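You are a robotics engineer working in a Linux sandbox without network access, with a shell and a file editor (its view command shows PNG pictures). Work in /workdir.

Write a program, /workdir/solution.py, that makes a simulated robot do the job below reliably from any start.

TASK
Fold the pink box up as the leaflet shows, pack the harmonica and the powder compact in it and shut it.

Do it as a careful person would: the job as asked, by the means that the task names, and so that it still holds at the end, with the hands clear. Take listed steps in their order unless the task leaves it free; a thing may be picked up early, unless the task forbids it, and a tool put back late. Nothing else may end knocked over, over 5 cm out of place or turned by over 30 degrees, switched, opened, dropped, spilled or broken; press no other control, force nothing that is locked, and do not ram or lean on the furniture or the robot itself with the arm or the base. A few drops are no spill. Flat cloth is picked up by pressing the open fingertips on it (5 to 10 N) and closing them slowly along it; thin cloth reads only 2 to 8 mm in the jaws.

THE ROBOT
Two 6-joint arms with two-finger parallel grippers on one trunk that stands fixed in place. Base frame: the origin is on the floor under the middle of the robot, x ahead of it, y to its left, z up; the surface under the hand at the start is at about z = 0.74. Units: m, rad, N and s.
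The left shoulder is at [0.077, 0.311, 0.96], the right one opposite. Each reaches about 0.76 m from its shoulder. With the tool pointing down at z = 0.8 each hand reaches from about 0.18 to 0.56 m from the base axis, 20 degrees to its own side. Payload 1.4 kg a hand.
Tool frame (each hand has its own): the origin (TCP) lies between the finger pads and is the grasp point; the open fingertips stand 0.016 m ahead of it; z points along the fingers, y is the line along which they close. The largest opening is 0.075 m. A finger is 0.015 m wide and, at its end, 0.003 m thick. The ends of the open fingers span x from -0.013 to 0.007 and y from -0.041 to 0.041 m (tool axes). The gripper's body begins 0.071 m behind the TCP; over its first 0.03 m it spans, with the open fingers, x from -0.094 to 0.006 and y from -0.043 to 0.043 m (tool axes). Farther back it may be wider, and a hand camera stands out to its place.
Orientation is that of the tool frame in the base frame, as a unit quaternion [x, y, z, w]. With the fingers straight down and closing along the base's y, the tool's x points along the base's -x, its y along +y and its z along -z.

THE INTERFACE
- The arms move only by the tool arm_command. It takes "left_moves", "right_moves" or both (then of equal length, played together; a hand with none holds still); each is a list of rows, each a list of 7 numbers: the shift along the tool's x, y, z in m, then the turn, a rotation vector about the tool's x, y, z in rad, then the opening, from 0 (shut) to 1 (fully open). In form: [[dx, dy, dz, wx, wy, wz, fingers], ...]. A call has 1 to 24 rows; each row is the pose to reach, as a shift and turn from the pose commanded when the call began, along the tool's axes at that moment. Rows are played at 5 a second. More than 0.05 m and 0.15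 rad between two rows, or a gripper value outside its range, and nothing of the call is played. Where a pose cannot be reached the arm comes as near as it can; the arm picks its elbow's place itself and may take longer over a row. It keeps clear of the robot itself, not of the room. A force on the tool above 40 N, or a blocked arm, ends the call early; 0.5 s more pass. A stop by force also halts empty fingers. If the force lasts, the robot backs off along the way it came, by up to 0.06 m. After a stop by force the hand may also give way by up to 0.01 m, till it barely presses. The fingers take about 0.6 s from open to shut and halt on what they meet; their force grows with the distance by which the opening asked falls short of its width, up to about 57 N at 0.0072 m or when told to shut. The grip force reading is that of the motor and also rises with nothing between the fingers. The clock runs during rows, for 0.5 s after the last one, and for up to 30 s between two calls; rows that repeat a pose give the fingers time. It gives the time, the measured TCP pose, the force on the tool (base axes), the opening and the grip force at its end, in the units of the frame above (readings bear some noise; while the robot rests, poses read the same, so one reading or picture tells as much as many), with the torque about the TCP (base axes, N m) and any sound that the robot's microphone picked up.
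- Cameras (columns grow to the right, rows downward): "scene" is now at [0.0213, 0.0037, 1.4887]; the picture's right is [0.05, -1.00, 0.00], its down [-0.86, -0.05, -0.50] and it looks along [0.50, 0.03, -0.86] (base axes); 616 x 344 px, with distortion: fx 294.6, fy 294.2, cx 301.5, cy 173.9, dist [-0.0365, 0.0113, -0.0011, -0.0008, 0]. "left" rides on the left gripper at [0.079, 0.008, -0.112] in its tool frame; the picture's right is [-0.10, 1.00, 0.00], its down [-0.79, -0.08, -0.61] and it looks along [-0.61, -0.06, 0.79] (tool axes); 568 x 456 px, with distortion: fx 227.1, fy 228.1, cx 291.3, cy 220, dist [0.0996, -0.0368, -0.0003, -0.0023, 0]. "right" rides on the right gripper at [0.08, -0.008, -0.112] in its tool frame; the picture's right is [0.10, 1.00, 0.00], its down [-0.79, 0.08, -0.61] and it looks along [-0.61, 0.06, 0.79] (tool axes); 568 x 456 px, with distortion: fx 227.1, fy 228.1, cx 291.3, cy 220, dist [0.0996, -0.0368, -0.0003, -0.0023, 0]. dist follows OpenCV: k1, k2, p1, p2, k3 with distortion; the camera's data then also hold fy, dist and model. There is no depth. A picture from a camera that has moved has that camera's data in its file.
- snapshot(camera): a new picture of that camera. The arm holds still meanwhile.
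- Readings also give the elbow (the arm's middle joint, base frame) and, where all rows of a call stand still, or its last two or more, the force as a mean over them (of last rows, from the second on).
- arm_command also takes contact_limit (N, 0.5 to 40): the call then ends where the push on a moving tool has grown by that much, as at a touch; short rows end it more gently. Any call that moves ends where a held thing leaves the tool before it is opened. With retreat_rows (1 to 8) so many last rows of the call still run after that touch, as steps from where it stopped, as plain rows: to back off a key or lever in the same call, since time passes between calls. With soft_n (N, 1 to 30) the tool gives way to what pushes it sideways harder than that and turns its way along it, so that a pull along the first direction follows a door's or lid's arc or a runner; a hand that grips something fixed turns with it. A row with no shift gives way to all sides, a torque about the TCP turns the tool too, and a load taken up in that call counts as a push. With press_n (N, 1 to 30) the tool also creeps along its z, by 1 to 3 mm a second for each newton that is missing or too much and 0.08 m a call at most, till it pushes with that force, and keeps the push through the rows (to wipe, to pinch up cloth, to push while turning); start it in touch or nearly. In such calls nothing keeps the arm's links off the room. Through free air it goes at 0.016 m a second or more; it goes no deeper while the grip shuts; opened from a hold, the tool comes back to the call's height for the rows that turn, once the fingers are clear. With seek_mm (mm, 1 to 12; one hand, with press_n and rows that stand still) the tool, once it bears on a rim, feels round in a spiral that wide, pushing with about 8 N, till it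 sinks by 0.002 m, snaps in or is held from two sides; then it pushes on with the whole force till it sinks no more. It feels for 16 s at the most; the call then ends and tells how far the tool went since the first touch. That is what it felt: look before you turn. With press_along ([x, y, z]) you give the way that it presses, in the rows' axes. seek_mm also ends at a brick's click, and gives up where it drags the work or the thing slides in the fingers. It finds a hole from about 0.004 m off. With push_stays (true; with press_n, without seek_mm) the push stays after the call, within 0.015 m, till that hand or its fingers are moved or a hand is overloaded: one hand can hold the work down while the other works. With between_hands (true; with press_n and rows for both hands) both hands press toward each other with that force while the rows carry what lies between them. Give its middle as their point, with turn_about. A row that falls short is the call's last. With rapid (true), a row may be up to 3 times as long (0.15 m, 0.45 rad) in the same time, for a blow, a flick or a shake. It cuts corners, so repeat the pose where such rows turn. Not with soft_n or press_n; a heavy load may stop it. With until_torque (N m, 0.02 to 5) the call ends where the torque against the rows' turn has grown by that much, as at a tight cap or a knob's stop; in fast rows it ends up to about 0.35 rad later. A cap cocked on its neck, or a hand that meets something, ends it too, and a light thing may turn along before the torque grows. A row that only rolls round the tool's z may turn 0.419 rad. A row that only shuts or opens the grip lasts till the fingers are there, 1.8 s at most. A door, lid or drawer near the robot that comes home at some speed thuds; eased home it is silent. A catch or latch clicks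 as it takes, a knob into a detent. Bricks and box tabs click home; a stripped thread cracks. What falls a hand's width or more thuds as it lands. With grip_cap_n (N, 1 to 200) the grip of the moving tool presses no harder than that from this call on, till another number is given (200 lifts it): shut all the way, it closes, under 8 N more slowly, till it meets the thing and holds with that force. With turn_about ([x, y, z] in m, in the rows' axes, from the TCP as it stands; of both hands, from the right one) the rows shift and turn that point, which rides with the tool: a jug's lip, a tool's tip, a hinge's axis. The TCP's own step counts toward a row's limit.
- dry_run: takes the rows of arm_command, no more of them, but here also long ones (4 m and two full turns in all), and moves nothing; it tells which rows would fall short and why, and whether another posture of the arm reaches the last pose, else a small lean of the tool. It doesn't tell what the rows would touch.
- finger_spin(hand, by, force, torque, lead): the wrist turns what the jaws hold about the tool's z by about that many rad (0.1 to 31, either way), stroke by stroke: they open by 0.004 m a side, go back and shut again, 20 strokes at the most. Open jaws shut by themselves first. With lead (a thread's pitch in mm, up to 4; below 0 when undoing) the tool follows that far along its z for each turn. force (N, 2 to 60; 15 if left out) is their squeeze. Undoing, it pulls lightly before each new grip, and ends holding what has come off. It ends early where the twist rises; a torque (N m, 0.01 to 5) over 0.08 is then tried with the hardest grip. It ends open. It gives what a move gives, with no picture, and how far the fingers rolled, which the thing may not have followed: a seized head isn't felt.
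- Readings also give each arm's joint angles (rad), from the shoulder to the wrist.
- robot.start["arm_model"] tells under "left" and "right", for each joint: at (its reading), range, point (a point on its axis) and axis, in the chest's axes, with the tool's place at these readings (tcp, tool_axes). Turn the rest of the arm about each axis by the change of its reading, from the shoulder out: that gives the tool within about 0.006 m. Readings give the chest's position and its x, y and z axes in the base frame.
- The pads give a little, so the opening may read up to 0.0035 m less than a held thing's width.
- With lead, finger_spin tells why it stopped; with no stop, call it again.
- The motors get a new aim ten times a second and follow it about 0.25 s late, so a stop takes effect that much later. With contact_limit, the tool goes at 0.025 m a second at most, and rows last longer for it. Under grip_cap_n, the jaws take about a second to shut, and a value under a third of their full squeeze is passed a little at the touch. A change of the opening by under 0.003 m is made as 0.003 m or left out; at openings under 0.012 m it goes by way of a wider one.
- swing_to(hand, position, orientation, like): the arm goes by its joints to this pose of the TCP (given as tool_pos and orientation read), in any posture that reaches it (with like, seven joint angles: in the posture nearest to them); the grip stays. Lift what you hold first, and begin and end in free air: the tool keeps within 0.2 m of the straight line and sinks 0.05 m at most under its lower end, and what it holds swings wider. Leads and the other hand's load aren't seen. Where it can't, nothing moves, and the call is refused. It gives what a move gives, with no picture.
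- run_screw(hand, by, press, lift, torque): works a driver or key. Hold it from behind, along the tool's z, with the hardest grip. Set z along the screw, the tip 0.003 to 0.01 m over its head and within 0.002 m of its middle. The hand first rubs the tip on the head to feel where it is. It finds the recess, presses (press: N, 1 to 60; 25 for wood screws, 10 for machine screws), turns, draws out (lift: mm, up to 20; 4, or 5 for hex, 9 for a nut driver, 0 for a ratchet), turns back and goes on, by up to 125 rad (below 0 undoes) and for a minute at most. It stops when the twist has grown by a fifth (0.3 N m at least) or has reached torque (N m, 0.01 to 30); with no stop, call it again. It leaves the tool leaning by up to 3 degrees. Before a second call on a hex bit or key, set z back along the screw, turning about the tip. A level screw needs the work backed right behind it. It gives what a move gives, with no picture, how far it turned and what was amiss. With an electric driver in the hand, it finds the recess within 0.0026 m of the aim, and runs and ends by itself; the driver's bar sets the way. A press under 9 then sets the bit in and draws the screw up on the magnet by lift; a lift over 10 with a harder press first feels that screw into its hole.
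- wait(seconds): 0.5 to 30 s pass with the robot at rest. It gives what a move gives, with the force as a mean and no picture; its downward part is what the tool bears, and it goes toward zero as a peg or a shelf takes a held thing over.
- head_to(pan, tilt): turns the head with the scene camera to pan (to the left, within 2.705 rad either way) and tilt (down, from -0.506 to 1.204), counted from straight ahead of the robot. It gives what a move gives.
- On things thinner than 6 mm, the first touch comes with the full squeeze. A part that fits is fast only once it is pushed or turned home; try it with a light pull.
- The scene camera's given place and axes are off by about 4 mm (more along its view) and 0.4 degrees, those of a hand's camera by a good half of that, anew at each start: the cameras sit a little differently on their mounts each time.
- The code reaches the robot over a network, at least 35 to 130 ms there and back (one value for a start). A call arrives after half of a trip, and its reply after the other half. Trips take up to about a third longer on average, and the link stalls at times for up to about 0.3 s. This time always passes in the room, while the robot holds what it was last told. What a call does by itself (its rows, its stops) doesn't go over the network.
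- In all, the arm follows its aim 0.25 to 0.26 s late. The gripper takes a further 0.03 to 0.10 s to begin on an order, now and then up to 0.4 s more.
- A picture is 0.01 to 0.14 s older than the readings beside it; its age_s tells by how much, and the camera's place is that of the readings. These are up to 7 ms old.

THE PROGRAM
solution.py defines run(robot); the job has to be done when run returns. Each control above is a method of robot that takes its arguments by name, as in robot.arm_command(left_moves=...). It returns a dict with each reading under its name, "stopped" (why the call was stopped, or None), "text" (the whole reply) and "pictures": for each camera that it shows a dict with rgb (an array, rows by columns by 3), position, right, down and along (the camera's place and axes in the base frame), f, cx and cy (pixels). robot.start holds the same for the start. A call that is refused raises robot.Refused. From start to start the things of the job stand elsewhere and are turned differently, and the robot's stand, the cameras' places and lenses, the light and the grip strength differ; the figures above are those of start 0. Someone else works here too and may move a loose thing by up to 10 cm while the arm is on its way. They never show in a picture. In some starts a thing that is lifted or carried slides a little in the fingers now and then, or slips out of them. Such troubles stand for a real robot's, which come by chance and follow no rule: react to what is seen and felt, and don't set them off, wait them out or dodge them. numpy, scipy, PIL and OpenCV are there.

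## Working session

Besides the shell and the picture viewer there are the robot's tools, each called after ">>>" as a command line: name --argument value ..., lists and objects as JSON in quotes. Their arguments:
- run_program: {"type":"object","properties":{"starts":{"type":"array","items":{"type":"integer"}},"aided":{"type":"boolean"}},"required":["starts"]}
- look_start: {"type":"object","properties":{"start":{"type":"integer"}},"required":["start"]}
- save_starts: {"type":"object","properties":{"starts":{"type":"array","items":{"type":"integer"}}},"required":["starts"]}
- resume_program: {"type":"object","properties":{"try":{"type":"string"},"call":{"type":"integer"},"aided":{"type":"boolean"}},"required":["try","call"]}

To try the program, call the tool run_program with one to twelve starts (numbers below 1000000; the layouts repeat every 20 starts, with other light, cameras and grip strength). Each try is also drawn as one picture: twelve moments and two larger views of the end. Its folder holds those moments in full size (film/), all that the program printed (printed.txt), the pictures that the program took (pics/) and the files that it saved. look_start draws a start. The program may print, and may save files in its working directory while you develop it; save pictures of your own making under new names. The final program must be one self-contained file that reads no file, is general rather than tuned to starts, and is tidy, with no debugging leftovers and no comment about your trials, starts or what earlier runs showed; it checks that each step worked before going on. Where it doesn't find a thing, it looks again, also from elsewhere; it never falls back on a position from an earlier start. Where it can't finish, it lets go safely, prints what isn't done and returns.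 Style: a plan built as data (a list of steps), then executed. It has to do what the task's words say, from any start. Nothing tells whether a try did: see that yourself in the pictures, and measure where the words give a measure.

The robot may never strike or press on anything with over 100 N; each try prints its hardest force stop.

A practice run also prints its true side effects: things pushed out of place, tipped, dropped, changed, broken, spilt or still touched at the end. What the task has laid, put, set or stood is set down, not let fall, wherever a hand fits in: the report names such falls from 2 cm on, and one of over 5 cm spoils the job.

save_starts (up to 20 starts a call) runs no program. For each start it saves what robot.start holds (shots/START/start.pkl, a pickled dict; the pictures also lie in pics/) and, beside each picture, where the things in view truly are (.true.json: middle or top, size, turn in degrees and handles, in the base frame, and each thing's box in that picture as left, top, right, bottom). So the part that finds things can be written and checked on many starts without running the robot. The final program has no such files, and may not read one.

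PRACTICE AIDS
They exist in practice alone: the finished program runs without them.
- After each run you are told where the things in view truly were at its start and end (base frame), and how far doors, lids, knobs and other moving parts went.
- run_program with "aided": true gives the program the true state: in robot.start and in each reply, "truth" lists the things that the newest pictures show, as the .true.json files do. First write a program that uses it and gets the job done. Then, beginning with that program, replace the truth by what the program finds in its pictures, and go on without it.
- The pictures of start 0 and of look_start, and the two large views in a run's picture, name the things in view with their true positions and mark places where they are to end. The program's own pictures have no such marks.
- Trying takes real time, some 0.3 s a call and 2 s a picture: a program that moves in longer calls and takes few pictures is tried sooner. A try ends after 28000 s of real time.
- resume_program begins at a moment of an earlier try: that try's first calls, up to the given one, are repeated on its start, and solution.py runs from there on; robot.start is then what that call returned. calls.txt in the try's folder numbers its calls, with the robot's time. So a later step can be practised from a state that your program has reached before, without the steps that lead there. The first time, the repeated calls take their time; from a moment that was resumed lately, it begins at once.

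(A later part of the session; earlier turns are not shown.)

```bash
cd /workdir; cat src/a_geo.py src/b_box.py src/c_view.py src/d_arm.py
```

```text
import re
from dataclasses import dataclass, replace

import cv2
import numpy as np
from scipy.ndimage import gaussian_filter, map_coordinates
from scipy.spatial.transform import Rotation

TABLE = 0.74
HANDS = ("left", "right")
SIDE = {"left": 1, "right": -1}
OTHER = {"left": "right", "right": "left"}
UP = np.array([0.0, 0.0, 1.0])


# ---------------------------------------------------------------- geometry

def unit(v):
    v = np.asarray(v, float)
    return v / np.linalg.norm(v)


def turn(axis, angle):
    """Rotation matrix about a unit axis."""
    x, y, z = axis
    k = np.array([[0, -z, y], [z, 0, -x], [-y, x, 0]])
    return np.eye(3) + np.sin(angle) * k + (1 - np.cos(angle)) * k @ k


def from_rotvec(v):
    angle = np.linalg.norm(v)
    return turn(np.asarray(v) / angle, angle) if angle > 1e-12 else np.eye(3)


def to_rotvec(R):
    return Rotation.from_matrix(R).as_rotvec()


def frame(z, y):
    """Tool axes with the fingers along z, closing as nearly along y as can be."""
    z = unit(z)
    y = unit(y - z * np.dot(y, z))
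    return np.c_[np.cross(y, z), y, z]


# ---------------------------------------------------------------- the box
# Box axes, in mm: u across the box, v from the front wall to the lid, w up.

CARD = 3.0


def mirrored(half):
    return half + [(-u, v) for u, v in reversed(half)]


def rect(u0, u1, v0, v1):
    return [(u0, v0), (u1, v0), (u1, v1), (u0, v1)]


def build_panels():
    """name -> (parent, a point on the crease, direction away from it, convex pieces)."""
    panels = {
        "base": (None, (0, 0), (0, 0), [rect(-81.5, 81.5, -76.5, 76.8)]),
        "front": ("base", (0, -76.5), (0, -1), [rect(-82.7, 82.7, -135.5, -76.5)]),
        "rim": ("front", (0, -135.5), (0, -1), [rect(-79, 79, -142.5, -135.5)]),
        "inner": ("rim", (0, -142.5), (0, -1), [mirrored([(76, -200), (79, -142.5)]),
                                                rect(28, 61, -203, -199), rect(-61, -28, -203, -199)]),
        "back": ("base", (0, 76.8), (0, 1), [rect(-81, 81, 76.8, 136.5)]),
        "lid": ("back", (0, 136.5), (0, 1), [rect(-77, 77, 136.5, 279)]),
        "flap": ("lid", (0, 279), (0, 1), [mirrored([(72.5, 279), (60.5, 330)])]),
    }
    for s, tag in ((1, "+"), (-1, "-")):
        def flip(points):
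            return [[(s * u, v) for u, v in points]]
        panels["side" + tag] = ("base", (s * 81.5, 0), (s, 0), flip(rect(81.5, 140.4, -72.8, 75)))
        panels["front ear" + tag] = ("side" + tag, (s * 110, -72.8), (0, -1), flip(
            [(84.3, -72.8), (138.5, -72.8), (138.5, -112), (128, -132.8), (84.3, -132.8)]))
        panels["back ear" + tag] = ("side" + tag, (s * 110, 75), (0, 1), flip(
            [(84.3, 75), (138.5, 75), (138.5, 113.5), (128, 134.3), (84.3, 134.3)]))
        panels["wing" + tag] = ("lid", (s * 77, 210), (s, 0), flip(
            [(77, 143.5), (87, 145.3), (96, 151), (104, 159.5), (112, 170), (128, 200.5), (128, 253), (77, 272.5)]))
    return panels


PANELS = build_panels()
CREASES = [name for name in PANELS if name != "base"]
# Dark gaps in the flat card, each with the creases that must lie flat for it to show.
GAPS = [gap for s, tag in ((1, "+"), (-1, "-")) for gap in (
    (rect(s * 26, s * 62.5, -71.7, -66.8), ()),
    (rect(s * 82.5, s * 84.5, -132.8, -73), ("side" + tag, "front")),
    (rect(s * 81, s * 84.3, 75, 134.3), ("side" + tag, "back")))]


def panel_poses(angles):
    """name -> (R, t) that take a point of the flat blank to the folded box, in box axes."""
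    poses = {"base": (np.eye(3), np.zeros(3))}
    for name in CREASES:
        parent, (u, v), (du, dv), _ = PANELS[name]
        hinge = np.array([u, v, CARD / 2])
        fold = turn((dv, -du, 0), np.radians(angles[name]))
        R, t = poses[parent]
        poses[name] = (R @ fold, t + R @ (hinge - fold @ hinge))
    return poses


def edge_samples(step=5.0):
    """Points along all panel edges with their tangents, panel numbers and gap numbers."""
    rows = []
    outlines = [(k, -1, piece, (0, CARD)) for k, name in enumerate(PANELS) for piece in PANELS[name][3]]
    outlines += [(0, g, gap, (CARD,)) for g, (gap, _) in enumerate(GAPS)]
    for panel, gap, points, levels in outlines:
        points = np.array(points, float)
        for a, b in zip(points, np.roll(points, -1, 0)):
            n = int(np.linalg.norm(b - a) / step + 0.2)
            rows += [(*(a + (b - a) * (i + 0.5) / n), w, *unit(b - a), 0, panel, gap)
                     for i in range(n) for w in levels]
    rows = np.array(rows)
    return rows[:, :3], rows[:, 3:6], rows[:, 6].astype(int), rows[:, 7].astype(int)


EDGE_POINT, EDGE_TANGENT, EDGE_PANEL, EDGE_GAP = edge_samples()


# ---------------------------------------------------------------- pictures

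MAP_CELL = 0.004
MAP_POINTS = np.dstack([*np.mgrid[0.0:0.8:MAP_CELL, -0.6:0.6:MAP_CELL], np.full((200, 300), TABLE)])


def dark_tip(bright, near, half=14, zoom=8):
    """The pixel of the top of a dark wedge that rises from below to about the pixel `near`, or None."""
    size = 2 * half + 1
    patch = cv2.resize(cv2.getRectSubPix(bright, (size, size), tuple(map(float, near))), None,
                       fx=zoom, fy=zoom, interpolation=cv2.INTER_CUBIC)
    dark, light = np.percentile(patch, 3), np.median(patch[:half * zoom])
    _, labels, stats, _ = cv2.connectedComponentsWithStats((patch < (dark + light) / 2).astype(np.uint8))
    if light < 1.4 * dark or len(stats) < 2:
        return None
    rows, columns = np.nonzero(labels == 1 + stats[1:, cv2.CC_STAT_AREA].argmax())
    top = columns[rows < rows.min() + 1.5 * zoom]
    if rows.min() == 0 or np.ptp(top) > 8 * zoom:
        return None
    return near + (np.array([top.mean() + 0.5, rows.min()]) / zoom - size / 2)


class View:
    """A picture without its lens distortion, and the colour maps that the fits use."""

    def __init__(self, picture):
        self.K = np.array([[picture["f"], 0, picture["cx"]], [0, picture["fy"], picture["cy"]], [0, 0, 1]])
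        rgb = np.ascontiguousarray(picture["rgb"])
        self.height, self.width = rgb.shape[:2]
        maps = cv2.initUndistortRectifyMap(self.K, np.array(picture["dist"], float), None, self.K,
                                           (self.width, self.height), cv2.CV_32FC1)
        self.rgb = cv2.remap(rgb.astype(np.float32), *maps, cv2.INTER_CUBIC)
        self.inside = cv2.erode(cv2.remap(np.ones(rgb.shape[:2], np.uint8), *maps, cv2.INTER_NEAREST),
                                np.ones((5, 5)), borderValue=0)
        r, g, b = gaussian_filter(self.rgb, (0.7, 0.7, 0)).transpose(2, 0, 1)
        self.pink = r + b - 2 * g
        self.yellow = (g - b) / (g + 25)
        self.bright = (r + g + b) / 3
        self.place = (np.array([picture["right"], picture["down"], picture["along"]]).T,
                      np.array(picture["position"]))

    def pixels(self, points):
        """Pixels of points given in camera axes."""
        return points[..., :2] / np.maximum(points[..., 2:], 1e-6) * self.K.diagonal()[:2] + self.K[:2, 2]

    def sample(self, image, pixels):
        return map_coordinates(image, [pixels[..., 1], pixels[..., 0]], order=1, mode="constant")

    def from_above(self, image, place):
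        """An image laid on the table's plane, as a map of MAP_POINTS; place is the camera's."""
        pixels = self.pixels((MAP_POINTS - place[1]) @ place[0]).astype(np.float32)
        return cv2.remap(image.astype(np.float32), pixels, None, cv2.INTER_LINEAR)

    def card_or_wood(self):
        """1 where the picture shows pink card, -1 where it shows the table, else 0."""
        redness = self.pink / (3 * self.bright + 30)
        card = (redness > 0.075) & (self.yellow < 0.16)
        wood = (redness < 0.04) & (self.yellow > 0.16)
        return (card.astype(np.float32) - wood) * self.inside

    def paint(self, canvas, corners, value, scale):
        """Fills the outline of a convex body whose corners are given in camera axes (mm)."""
        ahead, behind = corners[corners[:, 2] >= 15], corners[corners[:, 2] < 15]
        if not len(ahead):
            return
        cuts = [a + (b - a) * (15 - a[2]) / (b[2] - a[2]) for a in ahead for b in behind]
        pixels = (self.pixels(np.vstack([ahead, *cuts])) + 0.5) * scale - 0.5
        cv2.fillConvexPoly(canvas, cv2.convexHull(np.round(pixels * 4).astype(np.int32)), value, cv2.LINE_8, 2)

    def draw_box(self, poses, angles, scale=3):
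        """Share of each pixel that shows card; poses take each panel into camera axes."""
        canvas = np.zeros((self.height * scale, self.width * scale), np.uint8)
        flat = {"base": True}
        for name in CREASES:
            flat[name] = flat[PANELS[name][0]] and abs(angles[name]) < 4
        shown = [all(flat[name] for name in needs) for _, needs in GAPS]
        for lying in (True, False):
            for name, (R, t) in poses.items():
                for piece in PANELS[name][3] if flat[name] == lying else ():
                    corners = np.array([(u, v, w) for u, v in piece for w in (0, CARD)])
                    self.paint(canvas, corners @ R.T + t, 255, scale)
            R, t = poses["base"]
            for (gap, _), show in zip(GAPS, shown) if lying else ():
                if show:
                    self.paint(canvas, np.array([(u, v, CARD) for u, v in gap]) @ R.T + t, 0, scale)
        cover = cv2.resize(canvas, (self.width, self.height), interpolation=cv2.INTER_AREA) / np.float32(255)
        return cover, np.array(shown + [True])

    def match_edges(self, poses, angles, reach):
        """Seeks the box's outline within `reach` pixels of where the poses put it.

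        Returns the numbers of the edge samples found, their pixels and normals, and how many were sought."""
        cover, shown = self.draw_box(poses, angles)
        cover = gaussian_filter(cover, 0.9)
        R, t = (np.array([pose[i] for pose in poses.values()])[EDGE_PANEL] for i in (0, 1))
        points = np.einsum("nij,nj->ni", R, EDGE_POINT) + t
        at = self.pixels(points)
        along = self.pixels(points + np.einsum("nij,nj->ni", R, EDGE_TANGENT)) - at
        stretch = np.linalg.norm(along, axis=1) + 1e-9
        normal = along[:, ::-1] * (1, -1) / stretch[:, None]
        step = self.sample(cover, at - normal) - self.sample(cover, at + normal)
        normal *= np.where(step < 0, -1, 1)[:, None]
        keep = (points[:, 2] > 30) & shown[EDGE_GAP] & (self.sample(self.inside, at) > 0)
        keep &= np.where(EDGE_GAP >= 0, abs(step) > 0.08, abs(step) > 0.6) & (stretch > 0.15)
        index = np.flatnonzero(keep)
        at, normal, gap = at[index], normal[index], EDGE_GAP[index] >= 0

        def profile(image, half):
            return self.sample(image, at[:, None] + normal[:, None] * np.arange(-half, half + 0.1, 0.5)[:, None])

        pattern = profile(cover, 4)
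        card = pattern[:, None] > 0.9
        pattern = pattern - pattern.mean(1, keepdims=True)
        size = (pattern ** 2).sum(1, keepdims=True) + 1e-6
        pink, yellow, bright, inside = (np.lib.stride_tricks.sliding_window_view(profile(image, reach + 4), 17, 1)
                                        for image in (self.pink, self.yellow, self.bright, self.inside))
        gain = np.einsum("nsk,nk->ns", pink, pattern) / size
        likeness = gain * np.sqrt(size / (17 * pink.var(2) + 1e-3))
        on_wood = (yellow[..., -3] - yellow[..., 2] > 0.09) & (bright[..., -3] > 0.4 * bright[..., 2])
        in_card = ((pink > 20) | ~card).all(2)
        good = (likeness > 0.75) & (gain > 25) & (inside.min(2) > 0) & np.where(gap[:, None], in_card, on_wood)
        best = np.where(good, gain, 0).argmax(1)
        rows = np.arange(len(best))
        found = good[rows, best] & (best > 0) & (best < gain.shape[1] - 1)
        best = best.clip(1, gain.shape[1] - 2)
        a, b, c = (gain[rows, best + k] for k in (-1, 0, 1))
        found &= (b >= a) & (b >= c)
        shift = (best + 0.5 * (a - c) / np.minimum(a - 2 * b + c, -1e-6)) / 2 - reach
        return index[found], (at + normal * shift[:, None])[found], normal[found], len(index)

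    def fit(self, model, mean, cov, reaches):
        """Iterated Kalman update of a state; model(state) gives the panel poses in camera axes and the angles.

        Returns the new mean and covariance, the edge samples that agree with it, and how many were sought."""
        state, prior, sigma = mean.copy(), np.linalg.inv(cov), np.sqrt(cov.diagonal())
        info, agree, sought = prior, np.zeros(0, int), 0
        for reach in reaches:
            index, pixels, normal, sought = self.match_edges(*model(state), reach)
            if len(index) < 8:
                break

            def misses(x):
                poses = model(x)[0].values()
                R, t = (np.array([pose[i] for pose in poses])[EDGE_PANEL[index]] for i in (0, 1))
                return ((self.pixels(np.einsum("nij,nj->ni", R, EDGE_POINT[index]) + t) - pixels) * normal).sum(1)

            miss = misses(state)
            slope = np.array([misses(state + 1e-3 * e) - miss for e in np.diag(sigma)]).T / (1e-3 * sigma)
            change = np.zeros(len(state))
            for spread in reach * np.array([0.6, 0.4, 0.25, 0.2, 0.2]):
                weight = 1 / (1 + ((miss + slope @ change) / spread) ** 2) ** 2 / (1 + spread) ** 2
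                info = prior + slope.T @ (slope * weight[:, None])
                change = -np.linalg.solve(info, slope.T @ (weight * miss) + prior @ (state - mean))
            state = state + change
            agree = index[abs(miss + slope @ change) < 1.0]
        return state, np.linalg.inv(info), agree, sought


# ---------------------------------------------------------------- the arms

JOINTS = [0, 1, 3, 4, 5, 6]
STIFFNESS = np.array([80.0, 80.0, 80.0, 10.0, 10.0, 10.0])
FRICTION_LAG = np.array([0.003, 0.012, 0.006, 0.0045, 0.0065, 0.005])
NO_FLAW = np.zeros(11)


class Arm:
    """Kinematics of one arm. A flaw holds its joints' offsets, and the shift and tilt of its foot."""

    def __init__(self, start, hand):
        model = start["arm_model"][hand]
        chest, axes = np.array(start["chest position"]), np.array(start["chest axes"]).T
        self.zero = np.array(model["at"])[JOINTS]
        self.low, self.high = np.array(model["range"])[JOINTS].T
        self.points = np.array(model["point"])[JOINTS] @ axes.T + chest
        self.axes = [unit(axes @ model["axis"][j]) for j in JOINTS]
        self.tool = (Rotation.from_matrix(axes @ np.array(model["tool_axes"]).T).as_matrix(),
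                     axes @ model["tcp"] + chest)

    def chain(self, q):
        """Tool axes, tool place and Jacobian at the joint angles q."""
        R, t, points, axes = np.eye(3), np.zeros(3), [], []
        for point, axis, angle in zip(self.points, self.axes, q - self.zero):
            points.append(R @ point + t)
            axes.append(R @ axis)
            R = R @ turn(axis, angle)
            t = points[-1] - R @ point
        place, axes = R @ self.tool[1] + t, np.array(axes)
        return R @ self.tool[0], place, np.vstack([np.cross(axes, place - points).T, axes.T])

    def pose(self, q, flaw=NO_FLAW):
        R, place, _ = self.chain(q + flaw[:6])
        tilt = from_rotvec([*flaw[9:11], 0])
        return tilt @ R, self.points[0] + tilt @ (place - self.points[0]) + flaw[6:9]

    def solve(self, R, place, seed, flaw=NO_FLAW):
        """Joint readings that put the tool there, or as near as they can, and the miss in m."""
        tilt = from_rotvec([*flaw[9:11], 0])
        R, place = tilt.T @ R, self.points[0] + tilt.T @ (place - flaw[6:9] - self.points[0])
        q, weight = np.array(seed, float), np.array([1, 1, 1, 0.1, 0.1, 0.1])
        for _ in range(40):
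            now, at, jacobian = self.chain(q + flaw[:6])
            miss = weight * np.r_[place - at, to_rotvec(R @ now.T)]
            jacobian = weight[:, None] * jacobian
            pull = jacobian.T @ miss
            jacobian[:, ((q <= self.low + 0.03) & (pull < 0)) | ((q >= self.high - 0.03) & (pull > 0))] = 0
            step = np.linalg.solve(jacobian.T @ jacobian + 1e-4 * np.eye(6), jacobian.T @ miss)
            if abs(step).max() < 1e-4:
                break
            q = np.clip(q + step * min(1, 0.4 / abs(step).max()), self.low + 0.03, self.high - 0.03)
        return q, np.linalg.norm(miss)

    def solve_afresh(self, R, place, flaw=NO_FLAW):
        ahead = place - self.points[0]
        heading = -np.arctan2(ahead[1], ahead[0])
        return min((self.solve(R, place, [heading, 0.6, 1.7, 0.8, 1.57, roll], flaw) for roll in (-1.2, 1.2)),
                   key=lambda found: found[1])
```

```bash
cd /workdir; cat src/e_belief.py src/f_hands.py
```

```text
# ---------------------------------------------------------------- what the robot believes

def state_layout():
    """Name -> slice of the estimated state, and each part's first uncertainty (m, rad; folds in degrees)."""
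    flaw = np.r_[np.radians([1.5, 2.5, 2.5, 2.5, 2, 2]), [0.007] * 3, np.radians([0.5, 0.5])]
    parts = {"box": [0.02, 0.02, 0.1], "folds": [0.01] * len(CREASES), "slack": np.radians([0.15] * 6),
             "left": flaw, "right": flaw,
             "left camera": [0.002, 0.002, 0.005] + [0.005] * 3,
             "right camera": [0.002, 0.002, 0.005] + [0.005] * 3,
             "scene camera": [0.004, 0.004, 0.008] + [0.007] * 3}
    ends = np.cumsum([len(part) for part in parts.values()])
    return ({name: slice(end - len(part), end) for (name, part), end in zip(parts.items(), ends)},
            np.concatenate(list(parts.values())))


PART, FIRST_SIGMA = state_layout()
FOLD = {name: PART["folds"].start + i for i, name in enumerate(CREASES)}


class Belief:
    """A Gaussian estimate of the box's place and folds, and of the errors of the arms and cameras."""

    def __init__(self, start):
        self.arms = {hand: Arm(start, hand) for hand in HANDS}
        self.mean, self.cov = np.zeros(len(FIRST_SIGMA)), np.diag(FIRST_SIGMA ** 2)
        self.mounts = {}
        for hand in HANDS:
            R = Rotation.from_quat(start[hand + "_orientation"]).as_matrix()
            axes, place = View(start["pictures"][hand]).place
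            self.mounts[hand] = (R.T @ axes, R.T @ (place - start[hand + "_tool_pos"]))

    def flaw(self, hand):
        return self.mean[PART[hand]]

    def box(self, state=None):
        x, y, yaw = (self.mean if state is None else state)[PART["box"]]
        return turn(UP, yaw), np.array([x, y, TABLE])

    def angles(self, state=None):
        return dict(zip(CREASES, (self.mean if state is None else state)[PART["folds"]]))

    def reset(self, index, value, sigma):
        """Forgets what was known about a part of the state."""
        self.mean[index] = value
        self.cov[index, :] = 0
        self.cov[:, index] = 0
        self.loosen(index, sigma)

    def loosen(self, index, sigma):
        index = np.arange(len(self.mean))[index]
        self.cov[index, index] += np.square(sigma)

    def mounted(self, camera, place, state):
        """A camera's axes and place, corrected for how it sits on its mount."""
        error = state[PART[camera + " camera"]]
        return place[0] @ from_rotvec(error[3:]), place[1] + place[0] @ error[:3]

    def camera(self, camera, view, q, state):
        """Where the camera truly was, in the base frame, when it took the view."""
        if camera == "scene":
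            return self.mounted(camera, view.place, state)
        R, place = self.arms[camera].pose(q + state[PART["slack"]], state[PART[camera]])
        axes, offset = self.mounted(camera, self.mounts[camera], state)
        return R @ axes, place + R @ offset

    def model(self, camera, view, q):
        def in_camera(state):
            axes, place = self.camera(camera, view, q, state)
            B, centre = self.box(state)
            R, t = axes.T @ B, axes.T @ (centre - place) * 1000
            angles = self.angles(state)
            return {name: (R @ r, R @ s + t) for name, (r, s) in panel_poses(angles).items()}, angles
        return in_camera

    def see(self, camera, view, q, widest, guesses=({},)):
        """Takes in a view of the box, starting from whichever guess at some folds explains it best.

        Returns the edge samples that agree; none if they are too few."""
        self.reset(PART["slack"], 0, FIRST_SIGMA[PART["slack"]])
        reaches = [reach for reach in (32, 24, 16, 10, 6, 4, 3, 3) if reach <= widest]
        fits = []
        for guess in guesses:
            mean = self.mean.copy()
            mean[[FOLD[name] for name in guess]] = list(guess.values())
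            fits.append(view.fit(self.model(camera, view, q), mean, self.cov, reaches))
        mean, cov, agree, sought = max(fits, key=lambda fit: len(fit[2]))
        self.quality = (len(agree), sought)
        if len(agree) < max(25, 0.3 * sought):
            return agree[:0]
        self.mean, self.cov = mean, cov
        return agree

    def see_fingertips(self, hand, views):
        """Corrects a hand camera's mount by where the open fingertips show in its pictures."""
        bright = np.median([view.bright for view in views], 0).astype(np.float32)
        for side in (-1, 1):
            def pixel(state):
                axes, offset = self.mounted(hand, self.mounts[hand], state)
                return views[0].pixels((np.array([6, side * 38.6, 16]) - offset * 1000) @ axes)

            found = dark_tip(bright, pixel(self.mean))
            if found is not None:
                steps = 1e-3 * FIRST_SIGMA
                slope = np.array([pixel(self.mean + e) - pixel(self.mean) for e in np.diag(steps)]).T / steps
                gain = self.cov @ slope.T @ np.linalg.inv(slope @ self.cov @ slope.T + 0.4 ** 2 * np.eye(2))
                self.mean = self.mean + gain @ (found - pixel(self.mean))
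                self.cov = self.cov - gain @ slope @ self.cov

    def search_box(self, view):
        """Seeks the box all over the table in a scene picture, by its silhouette. True if it is there."""
        place = self.camera("scene", view, None, self.mean)
        signs = view.from_above(view.card_or_wood(), place)
        state, best = self.mean.copy(), (0, None)
        model = self.model("scene", view, None)
        for turns in (np.arange(-np.pi, np.pi, 0.12), np.arange(-0.1, 0.11, 0.025)):
            state[PART["box"]] = centre = (0.38, 0, 0) if best[1] is None else best[1]
            best = (0, None)
            for yaw in centre[2] + turns:
                state[PART["box"].stop - 1] = yaw
                shape = (view.from_above(view.draw_box(*model(state), scale=1)[0], place) > 0.5).astype(np.uint8)
                pattern = 2.0 * shape - cv2.dilate(shape, np.ones((9, 9)))
                scores = cv2.matchTemplate(np.pad(signs, 70), pattern.astype(np.float32), cv2.TM_CCORR)
                shift = (np.array(np.unravel_index(scores.argmax(), scores.shape)) - 70) * MAP_CELL
                score = scores.max() / max(abs(pattern).sum(), 1)
                if score > best[0]:
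                    best = (score, (*(centre[:2] + shift), yaw))
            if best[0] < 0.35:
                return False
        self.reset(PART["box"], best[1], FIRST_SIGMA[PART["box"]])
        return True

# ---------------------------------------------------------------- moving the hands

WIDE = 75.0
TIP = 16.0


class Trouble(Exception):
    """A step did not work."""


@dataclass(frozen=True)
class Pose:
    """Where a hand is to be, in box axes and mm: its `point` (tool axes) is at `at` and pushes with `push` (N)."""
    at: tuple
    axes: np.ndarray
    gap: float = WIDE
    point: tuple = (0, 0, TIP)
    push: tuple = (0, 0, 0)

    def but(self, **changes):
        return replace(self, **changes)

    def shifted(self, shift):
        return self.but(at=np.add(self.at, shift), push=(0, 0, 0))

    def toward(self, other, share):
        def mix(a, b):
            return np.multiply(a, 1 - share) + np.multiply(b, share)
        return Pose(mix(self.at, other.at), self.axes @ from_rotvec(share * to_rotvec(self.axes.T @ other.axes)),
                    mix(self.gap, other.gap), mix(self.point, other.point), mix(self.push, other.push))


class Hands:
    """Drives the arms, making up for their flaws, their softness and their joints' friction."""

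    def __init__(self, robot, belief):
        self.robot, self.belief, self.arms = robot, belief, belief.arms
        self.reading = robot.start
        self.aim, self.goal, self.load, self.way, self.trim = {}, {}, {}, {}, {}
        self.opening = {hand: min(WIDE, self.gap(hand)) for hand in HANDS}
        for hand in HANDS:
            self.start_from_reading(hand)

    def read_pose(self, hand):
        return (Rotation.from_quat(self.reading[hand + "_orientation"]).as_matrix(),
                np.array(self.reading[hand + "_tool_pos"]))

    def start_from_reading(self, hand):
        self.aim[hand], self.goal[hand] = self.read_pose(hand), self.joints(hand)
        self.load[hand], self.way[hand], self.trim[hand] = np.zeros((3, 6))

    def joints(self, hand):
        return np.array(self.reading[hand + "_joint angles"])[JOINTS]

    def gap(self, hand):
        return self.reading[hand + "_finger_gap"] * 1000

    def pose(self, hand, point=(0, 0, TIP), q=None):
        """The pose that a hand has, or has at the joint readings q."""
        R, place = self.arms[hand].pose(self.joints(hand) if q is None else q, self.belief.flaw(hand))
        B, centre = self.belief.box()
        return Pose(B.T @ ((place - centre) * 1000 + R @ point), B.T @ R, self.opening[hand], point)

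    def solve(self, hand, pose, seed=None):
        """Joint readings for a pose, the joint torques of its push, and the miss in mm."""
        B, centre = self.belief.box()
        R, arm, flaw = B @ pose.axes, self.arms[hand], self.belief.flaw(hand)
        lever = R @ pose.point / 1000
        place = centre + B @ pose.at / 1000 - lever
        q, miss = arm.solve_afresh(R, place, flaw) if seed is None else arm.solve(R, place, seed, flaw)
        force = B @ pose.push
        return q, arm.chain(q)[2].T @ np.r_[force, np.cross(lever, force)], miss * 1000

    def play(self, hand, path, **options):
        """Runs a path of (joint readings, joint torques, opening in mm)."""
        arm, queue = self.arms[hand], []
        for q, load, gap in path:
            self.way[hand] = np.clip(self.way[hand] + (q - self.goal[hand]) / 0.002, -1, 1)
            self.goal[hand], self.load[hand], self.opening[hand] = q, load, float(np.clip(gap, 0, WIDE))
            command = q + load / STIFFNESS + FRICTION_LAG * self.way[hand] + self.trim[hand]
            queue.append((*arm.pose(np.clip(command, arm.low + 0.01, arm.high - 0.01)), self.opening[hand]))
        while queue:
            R, place = last = self.aim[hand]
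            part = []
            while queue and len(part) < 24:
                twist, shift = to_rotvec(last[0].T @ queue[0][0]), queue[0][1] - last[1]
                count = int(max(np.linalg.norm(shift) / 0.047, np.linalg.norm(twist) / 0.143)) + 1
                last = (last[0] @ from_rotvec(twist / count), last[1] + shift / count)
                part.append((*last, queue[0][2] if count > 1 else queue.pop(0)[2]))
            rows = [[*map(float, R.T @ (at - place)), *map(float, to_rotvec(R.T @ axes)), gap / WIDE]
                    for axes, at, gap in part]
            self.reading = self.robot.arm_command(**{hand + "_moves": rows}, **options)
            stopped = self.reading["stopped"]
            self.aim[hand] = self.read_pose(hand) if stopped else last
            if stopped and "left the tool" in stopped:
                row = re.search(r"row (\d+)", stopped)
                queue = part[min(int(row[1]) if row else 0, len(part) - 1):] + queue
            elif stopped:
                self.start_from_reading(hand)
                raise Trouble(f"the {hand} arm was stopped: {stopped}")

    def move(self, hand, *poses, mm=25, degrees=7, rest=0, **options):
        """Goes straight from pose to pose, by at most so many mm and degrees a row, and rests for so many rows."""
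        q, load, path = self.goal[hand], self.load[hand], []
        last = self.pose(hand, poses[0].point, q)
        for pose in poses:
            last = last.but(push=pose.push) if pose is poses[0] else last
            count = 1 + int(max(np.linalg.norm(np.subtract(pose.at, last.at)) / mm, abs(pose.gap - last.gap) / 20,
                                np.degrees(np.linalg.norm(to_rotvec(last.axes.T @ pose.axes))) / degrees,
                                abs(self.solve(hand, pose.but(at=last.at, axes=last.axes), q)[1] - load).max() / 2))
            before = load
            for share in np.arange(1, count + 1) / count:
                between = last.toward(pose, share)
                q, load, miss = self.solve(hand, between, q)
                if miss > 15:
                    raise Trouble(f"a pose is out of the {hand} arm's reach")
                load = before + (load - before) * share if pose is poses[0] else load
                path.append((q, load, between.gap))
            last = pose
        self.play(hand, path + path[-1:] * rest, **options)

    def swing(self, hand, q, gap):
        """Goes by the joints, through free air."""
        count = 2 + int(abs(q - self.goal[hand]).max() / 0.11)
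        self.trim[hand] = self.trim[hand] / 2
        self.play(hand, [(step, np.zeros(6), gap) for step in np.linspace(self.goal[hand], q, count + 1)[1:]])

    def travel(self, hand, pose):
        q, _, miss = self.solve(hand, pose)
        if miss > 15:
            raise Trouble(f"a pose is out of the {hand} arm's reach")
        self.swing(hand, q, pose.gap)

    def learn_trim(self, hand):
        """After a slow move through free air, lets the next moves make up for what this one missed."""
        self.trim[hand] = self.trim[hand] + 0.5 * np.clip(self.goal[hand] - self.joints(hand), -0.01, 0.01)

    def park(self, hand):
        q, _ = self.arms[hand].solve_afresh(np.diag([-1.0, 1, -1]), np.array([0.3, SIDE[hand] * 0.36, 0.99]))
        if abs(q - self.goal[hand]).max() > 0.05:
            self.swing(hand, q, self.opening[hand])
```

```bash
cd /workdir; cat src/g_job.py src/h_fold.py dev/x4.py
```

```text
# ---------------------------------------------------------------- looking

U, V = np.eye(3)[:2]
# Poses from which a left hand looks at the flat blank: its shift from the blank's middle (m),
# its lean away from the arm's foot and to its left, and its roll (degrees).
SURVEY = [((0.0, 0.09, 0.14), 0, 0, 0), ((0.07, 0.02, 0.07), 35, 0, 55), ((-0.03, 0.03, 0.07), 0, -30, 50),
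          ((0.0, 0.0, 0.05), 0, 0, -10), ((0.03, 0.10, 0.07), 10, 25, -40), ((0.0, 0.06, 0.06), -5, -15, -70)]


def leaning(direction, degrees):
    """Points down, leant by so many degrees toward a level direction."""
    return np.sin(np.radians(degrees)) * unit(direction) - np.cos(np.radians(degrees)) * UP


class Job:
    """The robot, what it believes, and its ways to look."""

    def __init__(self, robot):
        self.robot = robot
        self.belief = Belief(robot.start)
        self.hands = Hands(robot, self.belief)

    def picture(self, camera):
        return View(self.robot.snapshot(camera=camera)["pictures"][camera])

    def look(self, camera, widest=10, guesses=({},)):
        """Updates the belief from a new picture. Returns the edge samples that it shows."""
        self.view = self.picture(camera)
        q = None if camera == "scene" else self.hands.joints(camera)
        return self.belief.see(camera, self.view, q, widest, guesses)

    def check(self, camera, **expected):
        """Looks at a box that may have slid, and whose named folds are expected at one of some angles."""
        self.belief.loosen(PART["box"], (0.008, 0.008, 0.05))
        for name, angles in expected.items():
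            self.belief.reset(FOLD[name], angles[0], 8)
        guesses = [dict(zip(expected, angles)) for angles in zip(*expected.values())] or [{}]
        return self.look(camera, 16, guesses)

    def angle(self, name):
        return self.belief.mean[FOLD[name]]


def find_box(job):
    for hand in HANDS:
        job.hands.park(hand)
    for pan, tilt in ((0, 1.1), (0.35, 1.0), (-0.35, 1.0)):
        job.hands.reading = job.robot.head_to(pan=pan, tilt=tilt)
        view = job.picture("scene")
        if job.belief.search_box(view) and len(job.belief.see("scene", view, None, 6)):
            return
    raise Trouble("the box is not to be seen")


def calibrate(job, hand):
    """Learns an arm's flaws and its camera's mount by looking at the flat blank from several sides."""
    side, views, good = SIDE[hand], [], 0
    for shift, out, across, roll in SURVEY:
        B, centre = job.belief.box()
        at = np.r_[np.clip(centre[:2], (0.33, -0.03), (0.37, 0.03)), TABLE] + np.multiply(shift, (1, side, 1))
        ahead = unit((at - job.belief.arms[hand].points[0]) * (1, 1, 0))
        left = np.cross(UP, ahead)
        z = np.tan(np.radians(out)) * ahead + side * np.tan(np.radians(across)) * left - UP
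        axes = frame(z, left) @ turn(UP, side * np.radians(roll))
        job.hands.travel(hand, Pose(B.T @ (at - centre) * 1000, B.T @ axes))
        good += len(job.look(hand, 32 if good < 2 else 16)) > 0
        views.append(job.view)
    job.belief.see_fingertips(hand, views)
    job.hands.park(hand)
    if good < 4:
        raise Trouble(f"the {hand} camera does not see the blank")

# ---------------------------------------------------------------- folding

FINGER = 3.0


def crease_keeps(bend):
    """The angle to which a crease springs back from its sharpest bend."""
    return max(0.0, 0.56 * (bend - 12.5))


def touch_down(job, hand, pose, above=12):
    """Lowers a hand gently onto its place and then builds up the pose's push."""
    job.hands.move(hand, pose.shifted(above * UP), mm=14)
    job.hands.learn_trim(hand)
    job.hands.move(hand, pose.shifted(-UP), pose, mm=4)


class Crease:
    """The crease of a panel whose parent lies flat, as a hand that closes its jaws along `jaws` works it."""

    def __init__(self, name, along, jaws):
        (u, v), (du, dv) = PANELS[name][1:3]
        self.name, self.out, self.jaws = name, np.array([du, dv, 0.0]), np.array(jaws, float)
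        self.hinge = np.array([u, along, CARD / 2] if du else [along, v, CARD / 2])
        self.width = max(np.dot(corner - self.hinge[:2], (du, dv)) for corner in PANELS[name][3][0])
        self.outer = np.sign(np.dot(self.jaws, self.out))

    def axes(self, tilt):
        return frame(leaning(self.out, tilt), self.jaws)

    def on_outside(self, angle, radius):
        """A point on the panel's outer face when it stands at this angle."""
        return self.hinge + radius * leaning(self.out, 90 + angle) + CARD / 2 * leaning(self.out, angle)

    def hover(self, angle=0):
        """Open jaws over the panel, from where the hand's camera sees it."""
        return self.astride(-3, WIDE, 12).shifted((45 + 0.6 * angle) * UP)

    def astride(self, tilt, gap, inset, press=0.0):
        """The inner fingertip presses on the card, so far inside the crease."""
        return Pose(self.hinge - inset * self.out + CARD / 2 * UP, self.axes(tilt), gap,
                    (0, -self.outer * (gap / 2 + FINGER), TIP), -press * UP)

    def by_edge(self, angle, depth, press=0.0, gap=None):
        """The panel's edge lies so far up the outer pad; the inner fingertip lies on its face."""
        slant = np.radians(min(angle, 90))
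        if gap is None:
            gap = min(WIDE, depth / np.tan(slant) + CARD / np.sin(slant))
        return Pose(self.on_outside(angle, self.width), self.axes(max(angle - 90, 0)), gap,
                    (0, self.outer * gap / 2, TIP - depth), -press * UP)


def pry_up(job, hand, crease):
    """Pins the card with one fingertip, grips the lying panel's edge with the other pad and tilts the hand."""
    inset, press, tilt = 12, 27, 44
    gap = inset + crease.width - FINGER
    touch_down(job, hand, crease.astride(-3, WIDE, inset, press))
    job.hands.move(hand, crease.astride(-3, gap, inset, press).but(gap=gap - 14), rest=2, grip_cap_n=18)
    job.hands.move(hand, crease.astride(tilt, gap - 4, inset - 4, press).but(gap=gap - 18), degrees=6)
    job.hands.move(hand, crease.astride(tilt, gap, inset - 4, 15).but(gap=WIDE), rest=1, grip_cap_n=200)
    job.hands.move(hand, crease.astride(tilt, WIDE, inset - 4), crease.astride(tilt / 2, WIDE, inset).shifted(20 * UP),
                   crease.hover())
    return crease_keeps(tilt + 4)


def pinch_over(job, hand, crease, top):
    """Shuts the jaws on a raised panel, which stands it up, and bends it on to the angle `top`."""
    angle = job.angle(crease.name)
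    depth = min(crease.on_outside(angle, crease.width)[2] - 3, 20)
    start = crease.by_edge(angle, depth, gap=WIDE).shifted(8 * crease.out)
    touch_down(job, hand, start.but(push=-4 * UP) if depth < 20 else start, above=25)
    poses = [crease.by_edge(a, depth, 6) for a in (angle, 30, 40, 50, 65, 90, min(top, 145)) if a >= angle]
    job.hands.move(hand, *[pose.but(gap=max(pose.gap - 5, 0)) for pose in poses], mm=6, degrees=5, rest=1)
    kept = crease_keeps(top)
    if top > 145:
        def on_face(angle, tilt, gap, press):
            return Pose(crease.on_outside(angle, crease.width - depth), crease.axes(tilt), gap,
                        (0, crease.outer * gap / 2, TIP), -press * UP)
        job.hands.move(hand, on_face(145, 45, 14, 5), on_face(145, 20, 28, 5), on_face(155, 8, 28, 6),
                       on_face(top, 0, 28, 14), mm=6, rest=2)
        job.hands.move(hand, *[on_face(a, 0, 28, 0).shifted(3 * leaning(crease.out, a))
                               for a in (160, 130, 105, kept - 12)], mm=12)
    else:
        job.hands.move(hand, crease.by_edge(90, depth, 3, gap=0), crease.by_edge(kept - 8, depth, gap=50), mm=10, rest=1)
    job.hands.move(hand, job.hands.pose(hand).shifted(35 * UP), crease.hover(kept))
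    return kept


def fold_lying(job, hand, crease, top, enough):
    """Folds a panel that lies on the table till it stays at `enough` degrees."""
    job.hands.travel(hand, crease.hover().shifted(60 * UP))
    job.hands.move(hand, crease.hover())
    job.check(hand)
    for _ in range(6):
        before = job.angle(crease.name)
        if before >= enough:
            job.hands.move(hand, job.hands.pose(hand).shifted(40 * UP))
            return
        kept = pry_up(job, hand, crease) if before < 12 else pinch_over(job, hand, crease, top)
        job.check(hand, **{crease.name: (kept, (kept + before) / 2, before)})
    raise Trouble(f"the {crease.name} panel does not stay up")


def on_panel(angles, name, spot, pointing, face, gap=0.0, press=0.0):
    """Fingertips at a spot of a panel, pointing along it, with the tool's y out of its inner (1) or outer (-1) face."""
    R, t = panel_poses(angles)[name]
    return Pose(R @ (*spot, CARD / 2) + t, R @ frame((*pointing, 0), face * UP), gap, push=-press * UP)


def back_off(pose, mm):
    return pose.shifted(-mm * pose.axes[:, 2])


def pin(job, hand, spot, axes):
    """Holds the card down on the table with the shut fingertips."""
    pose = Pose((*spot, CARD), axes, 0, push=-14 * UP)
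    job.hands.travel(hand, pose.shifted(110 * UP))
    touch_down(job, hand, pose)


def unpin(job, hand):
    pose = job.hands.pose(hand)
    job.hands.move(hand, pose, pose.shifted(110 * UP))
    job.hands.park(hand)


def fold_ear(job, hand, name, face):
    """Pinches an ear from above and twists it well past its place."""
    side, (u, v), (_, dv), _ = PANELS[name]
    s, stands, top = np.sign(u), job.angle(side), 142

    def grip(ear, wall=88, gap=0.0):
        return on_panel({**job.belief.angles(), side: wall, name: ear}, name, (s * 120, v + dv * 34), (-s, 0), face, gap)

    def around(ear):
        return grip(ear, gap=45).but(at=grip(ear, stands).at + 3 * s * U)

    job.hands.travel(hand, around(0).shifted(85 * UP))
    job.hands.move(hand, around(0).shifted(40 * UP))
    job.check(hand)
    job.hands.move(hand, around(0), mm=14)
    job.hands.move(hand, grip(0), mm=4, rest=1)
    job.hands.move(hand, *[grip(ear) for ear in np.linspace(0, top, 7)[1:]], rest=1)
    held = job.hands.gap(hand) > 0.8
    kept = crease_keeps(top)
    job.hands.move(hand, grip(110), grip(kept), around(kept), around(kept).shifted(85 * UP), mm=14)
    job.check(hand, **{name: (kept, kept / 2, 0)})
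    if not held or job.angle(name) < 50:
        raise Trouble(f"the {name} does not stay in")


def hold_side(job, hand):
    """Pinches the far side wall and presses the box onto the table."""
    def grip(wall, gap, press=0.0):
        return on_panel({**job.belief.angles(), "side+": wall}, "side+", (122, 25), (-1, -0.85), -1, gap, press)

    around = grip(86, 40).but(at=grip(job.angle("side+"), 0).at)
    job.hands.travel(hand, around.shifted(90 * UP))
    job.hands.move(hand, around.shifted(35 * UP))
    job.hands.move(hand, around, mm=14)
    job.hands.move(hand, grip(86, 0), mm=4, rest=1)
    job.hands.move(hand, grip(86, 0, 16))


def let_go(job, hand, gap=40):
    pose = job.hands.pose(hand)
    job.hands.move(hand, pose.but(gap=job.hands.opening[hand]), pose.but(gap=gap), rest=1)
    job.hands.move(hand, pose.but(gap=gap).shifted(90 * UP))
    job.hands.park(hand)


def on_inner_wall(front, bend, lean, gap, u=-15):
    """The leading fingertip on the inner wall's outer face; gap None puts the other behind the front wall."""
    rim = min(0.55 * bend, 90)
    R, t = panel_poses({**dict.fromkeys(CREASES, 0), "front": front, "rim": rim, "inner": bend - rim})["inner"]
    at = R @ (u, -185, 0) + t
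    if gap is None:
        gap = (at[1] + 78) / np.cos(np.radians(lean))
    return Pose(at, frame(leaning(V, lean), -V), gap, (0, -gap / 2 - FINGER * (front + bend < 170), TIP))


def roll_front(job, hand):
    """Gets under the pried inner wall, pushes the front wall up, rolls the inner wall over the ears and squeezes it home."""
    bend = job.angle("rim") + job.angle("inner")
    start = on_inner_wall(0, bend, 45, 0)
    start = start.but(at=(start.at[0], -196, 8))
    job.hands.travel(hand, start.shifted((0, -30, 90)))
    job.hands.move(hand, start.shifted((0, -22, 15)))
    job.hands.move(hand, start.shifted((0, -15, 0)), start, mm=6)
    bend += 9
    lift = [on_inner_wall(front, bend, 45, gap) for front, gap in ((8, 0), (20, 0), (35, 0), (50, 30), (70, WIDE), (90, WIDE))]
    roll = [on_inner_wall(90, *rest) for rest in ((60, 36, WIDE), (80, 26, 66), (100, 16, None), (120, 6, None),
                                                  (140, 0, None), (160, 0, None), (180, 0, None))]
    for k, pose in enumerate(lift + roll):
        job.hands.move(hand, pose, mm=8); where(job, hand, 'roll', pose.point); k % 2 and peek(job)
    job.hands.move(hand, roll[-1].but(gap=0), rest=3); where(job, hand, 'squeeze', pose.point); peek(job)
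def pry_inner(job,h):
    C=Crease('inner',0,-V); job.hands.travel(h,C.hover().shifted(70*UP)); job.hands.move(h,C.hover()); job.check(h)
    k=pry_up(job,h,C); job.check(h,rim=(k/2,0),inner=(k/2,0)); job.hands.move(h,job.hands.pose(h).shifted(50*UP))
PLAN=[("find",find_box),
 ('s+',fold_lying,'left',Crease('side+',25,U),136,62),('s-',fold_lying,'left',Crease('side-',25,U),136,62),
 ('pin',pin,'left',(30,200),frame(-UP,U+0.5*V)),('fe+',fold_ear,'right','front ear+',1),('fe-',fold_ear,'right','front ear-',1),('be-',fold_ear,'right','back ear-',1),('unpin',unpin,'left'),
 ('pin',pin,'right',(0,-165),frame(-UP,V)),('be+',fold_ear,'left','back ear+',-1),('unpin',unpin,'right'),('park',lambda j:j.hands.park('left')),
 ('pry',pry_inner,'right'),('hold',hold_side,'left'),('roll',roll_front,'right'),('go',let_go,'left'),('go',let_go,'right')]
def run(robot): dev_run(robot,PLAN,('022_start10',30),1)
```

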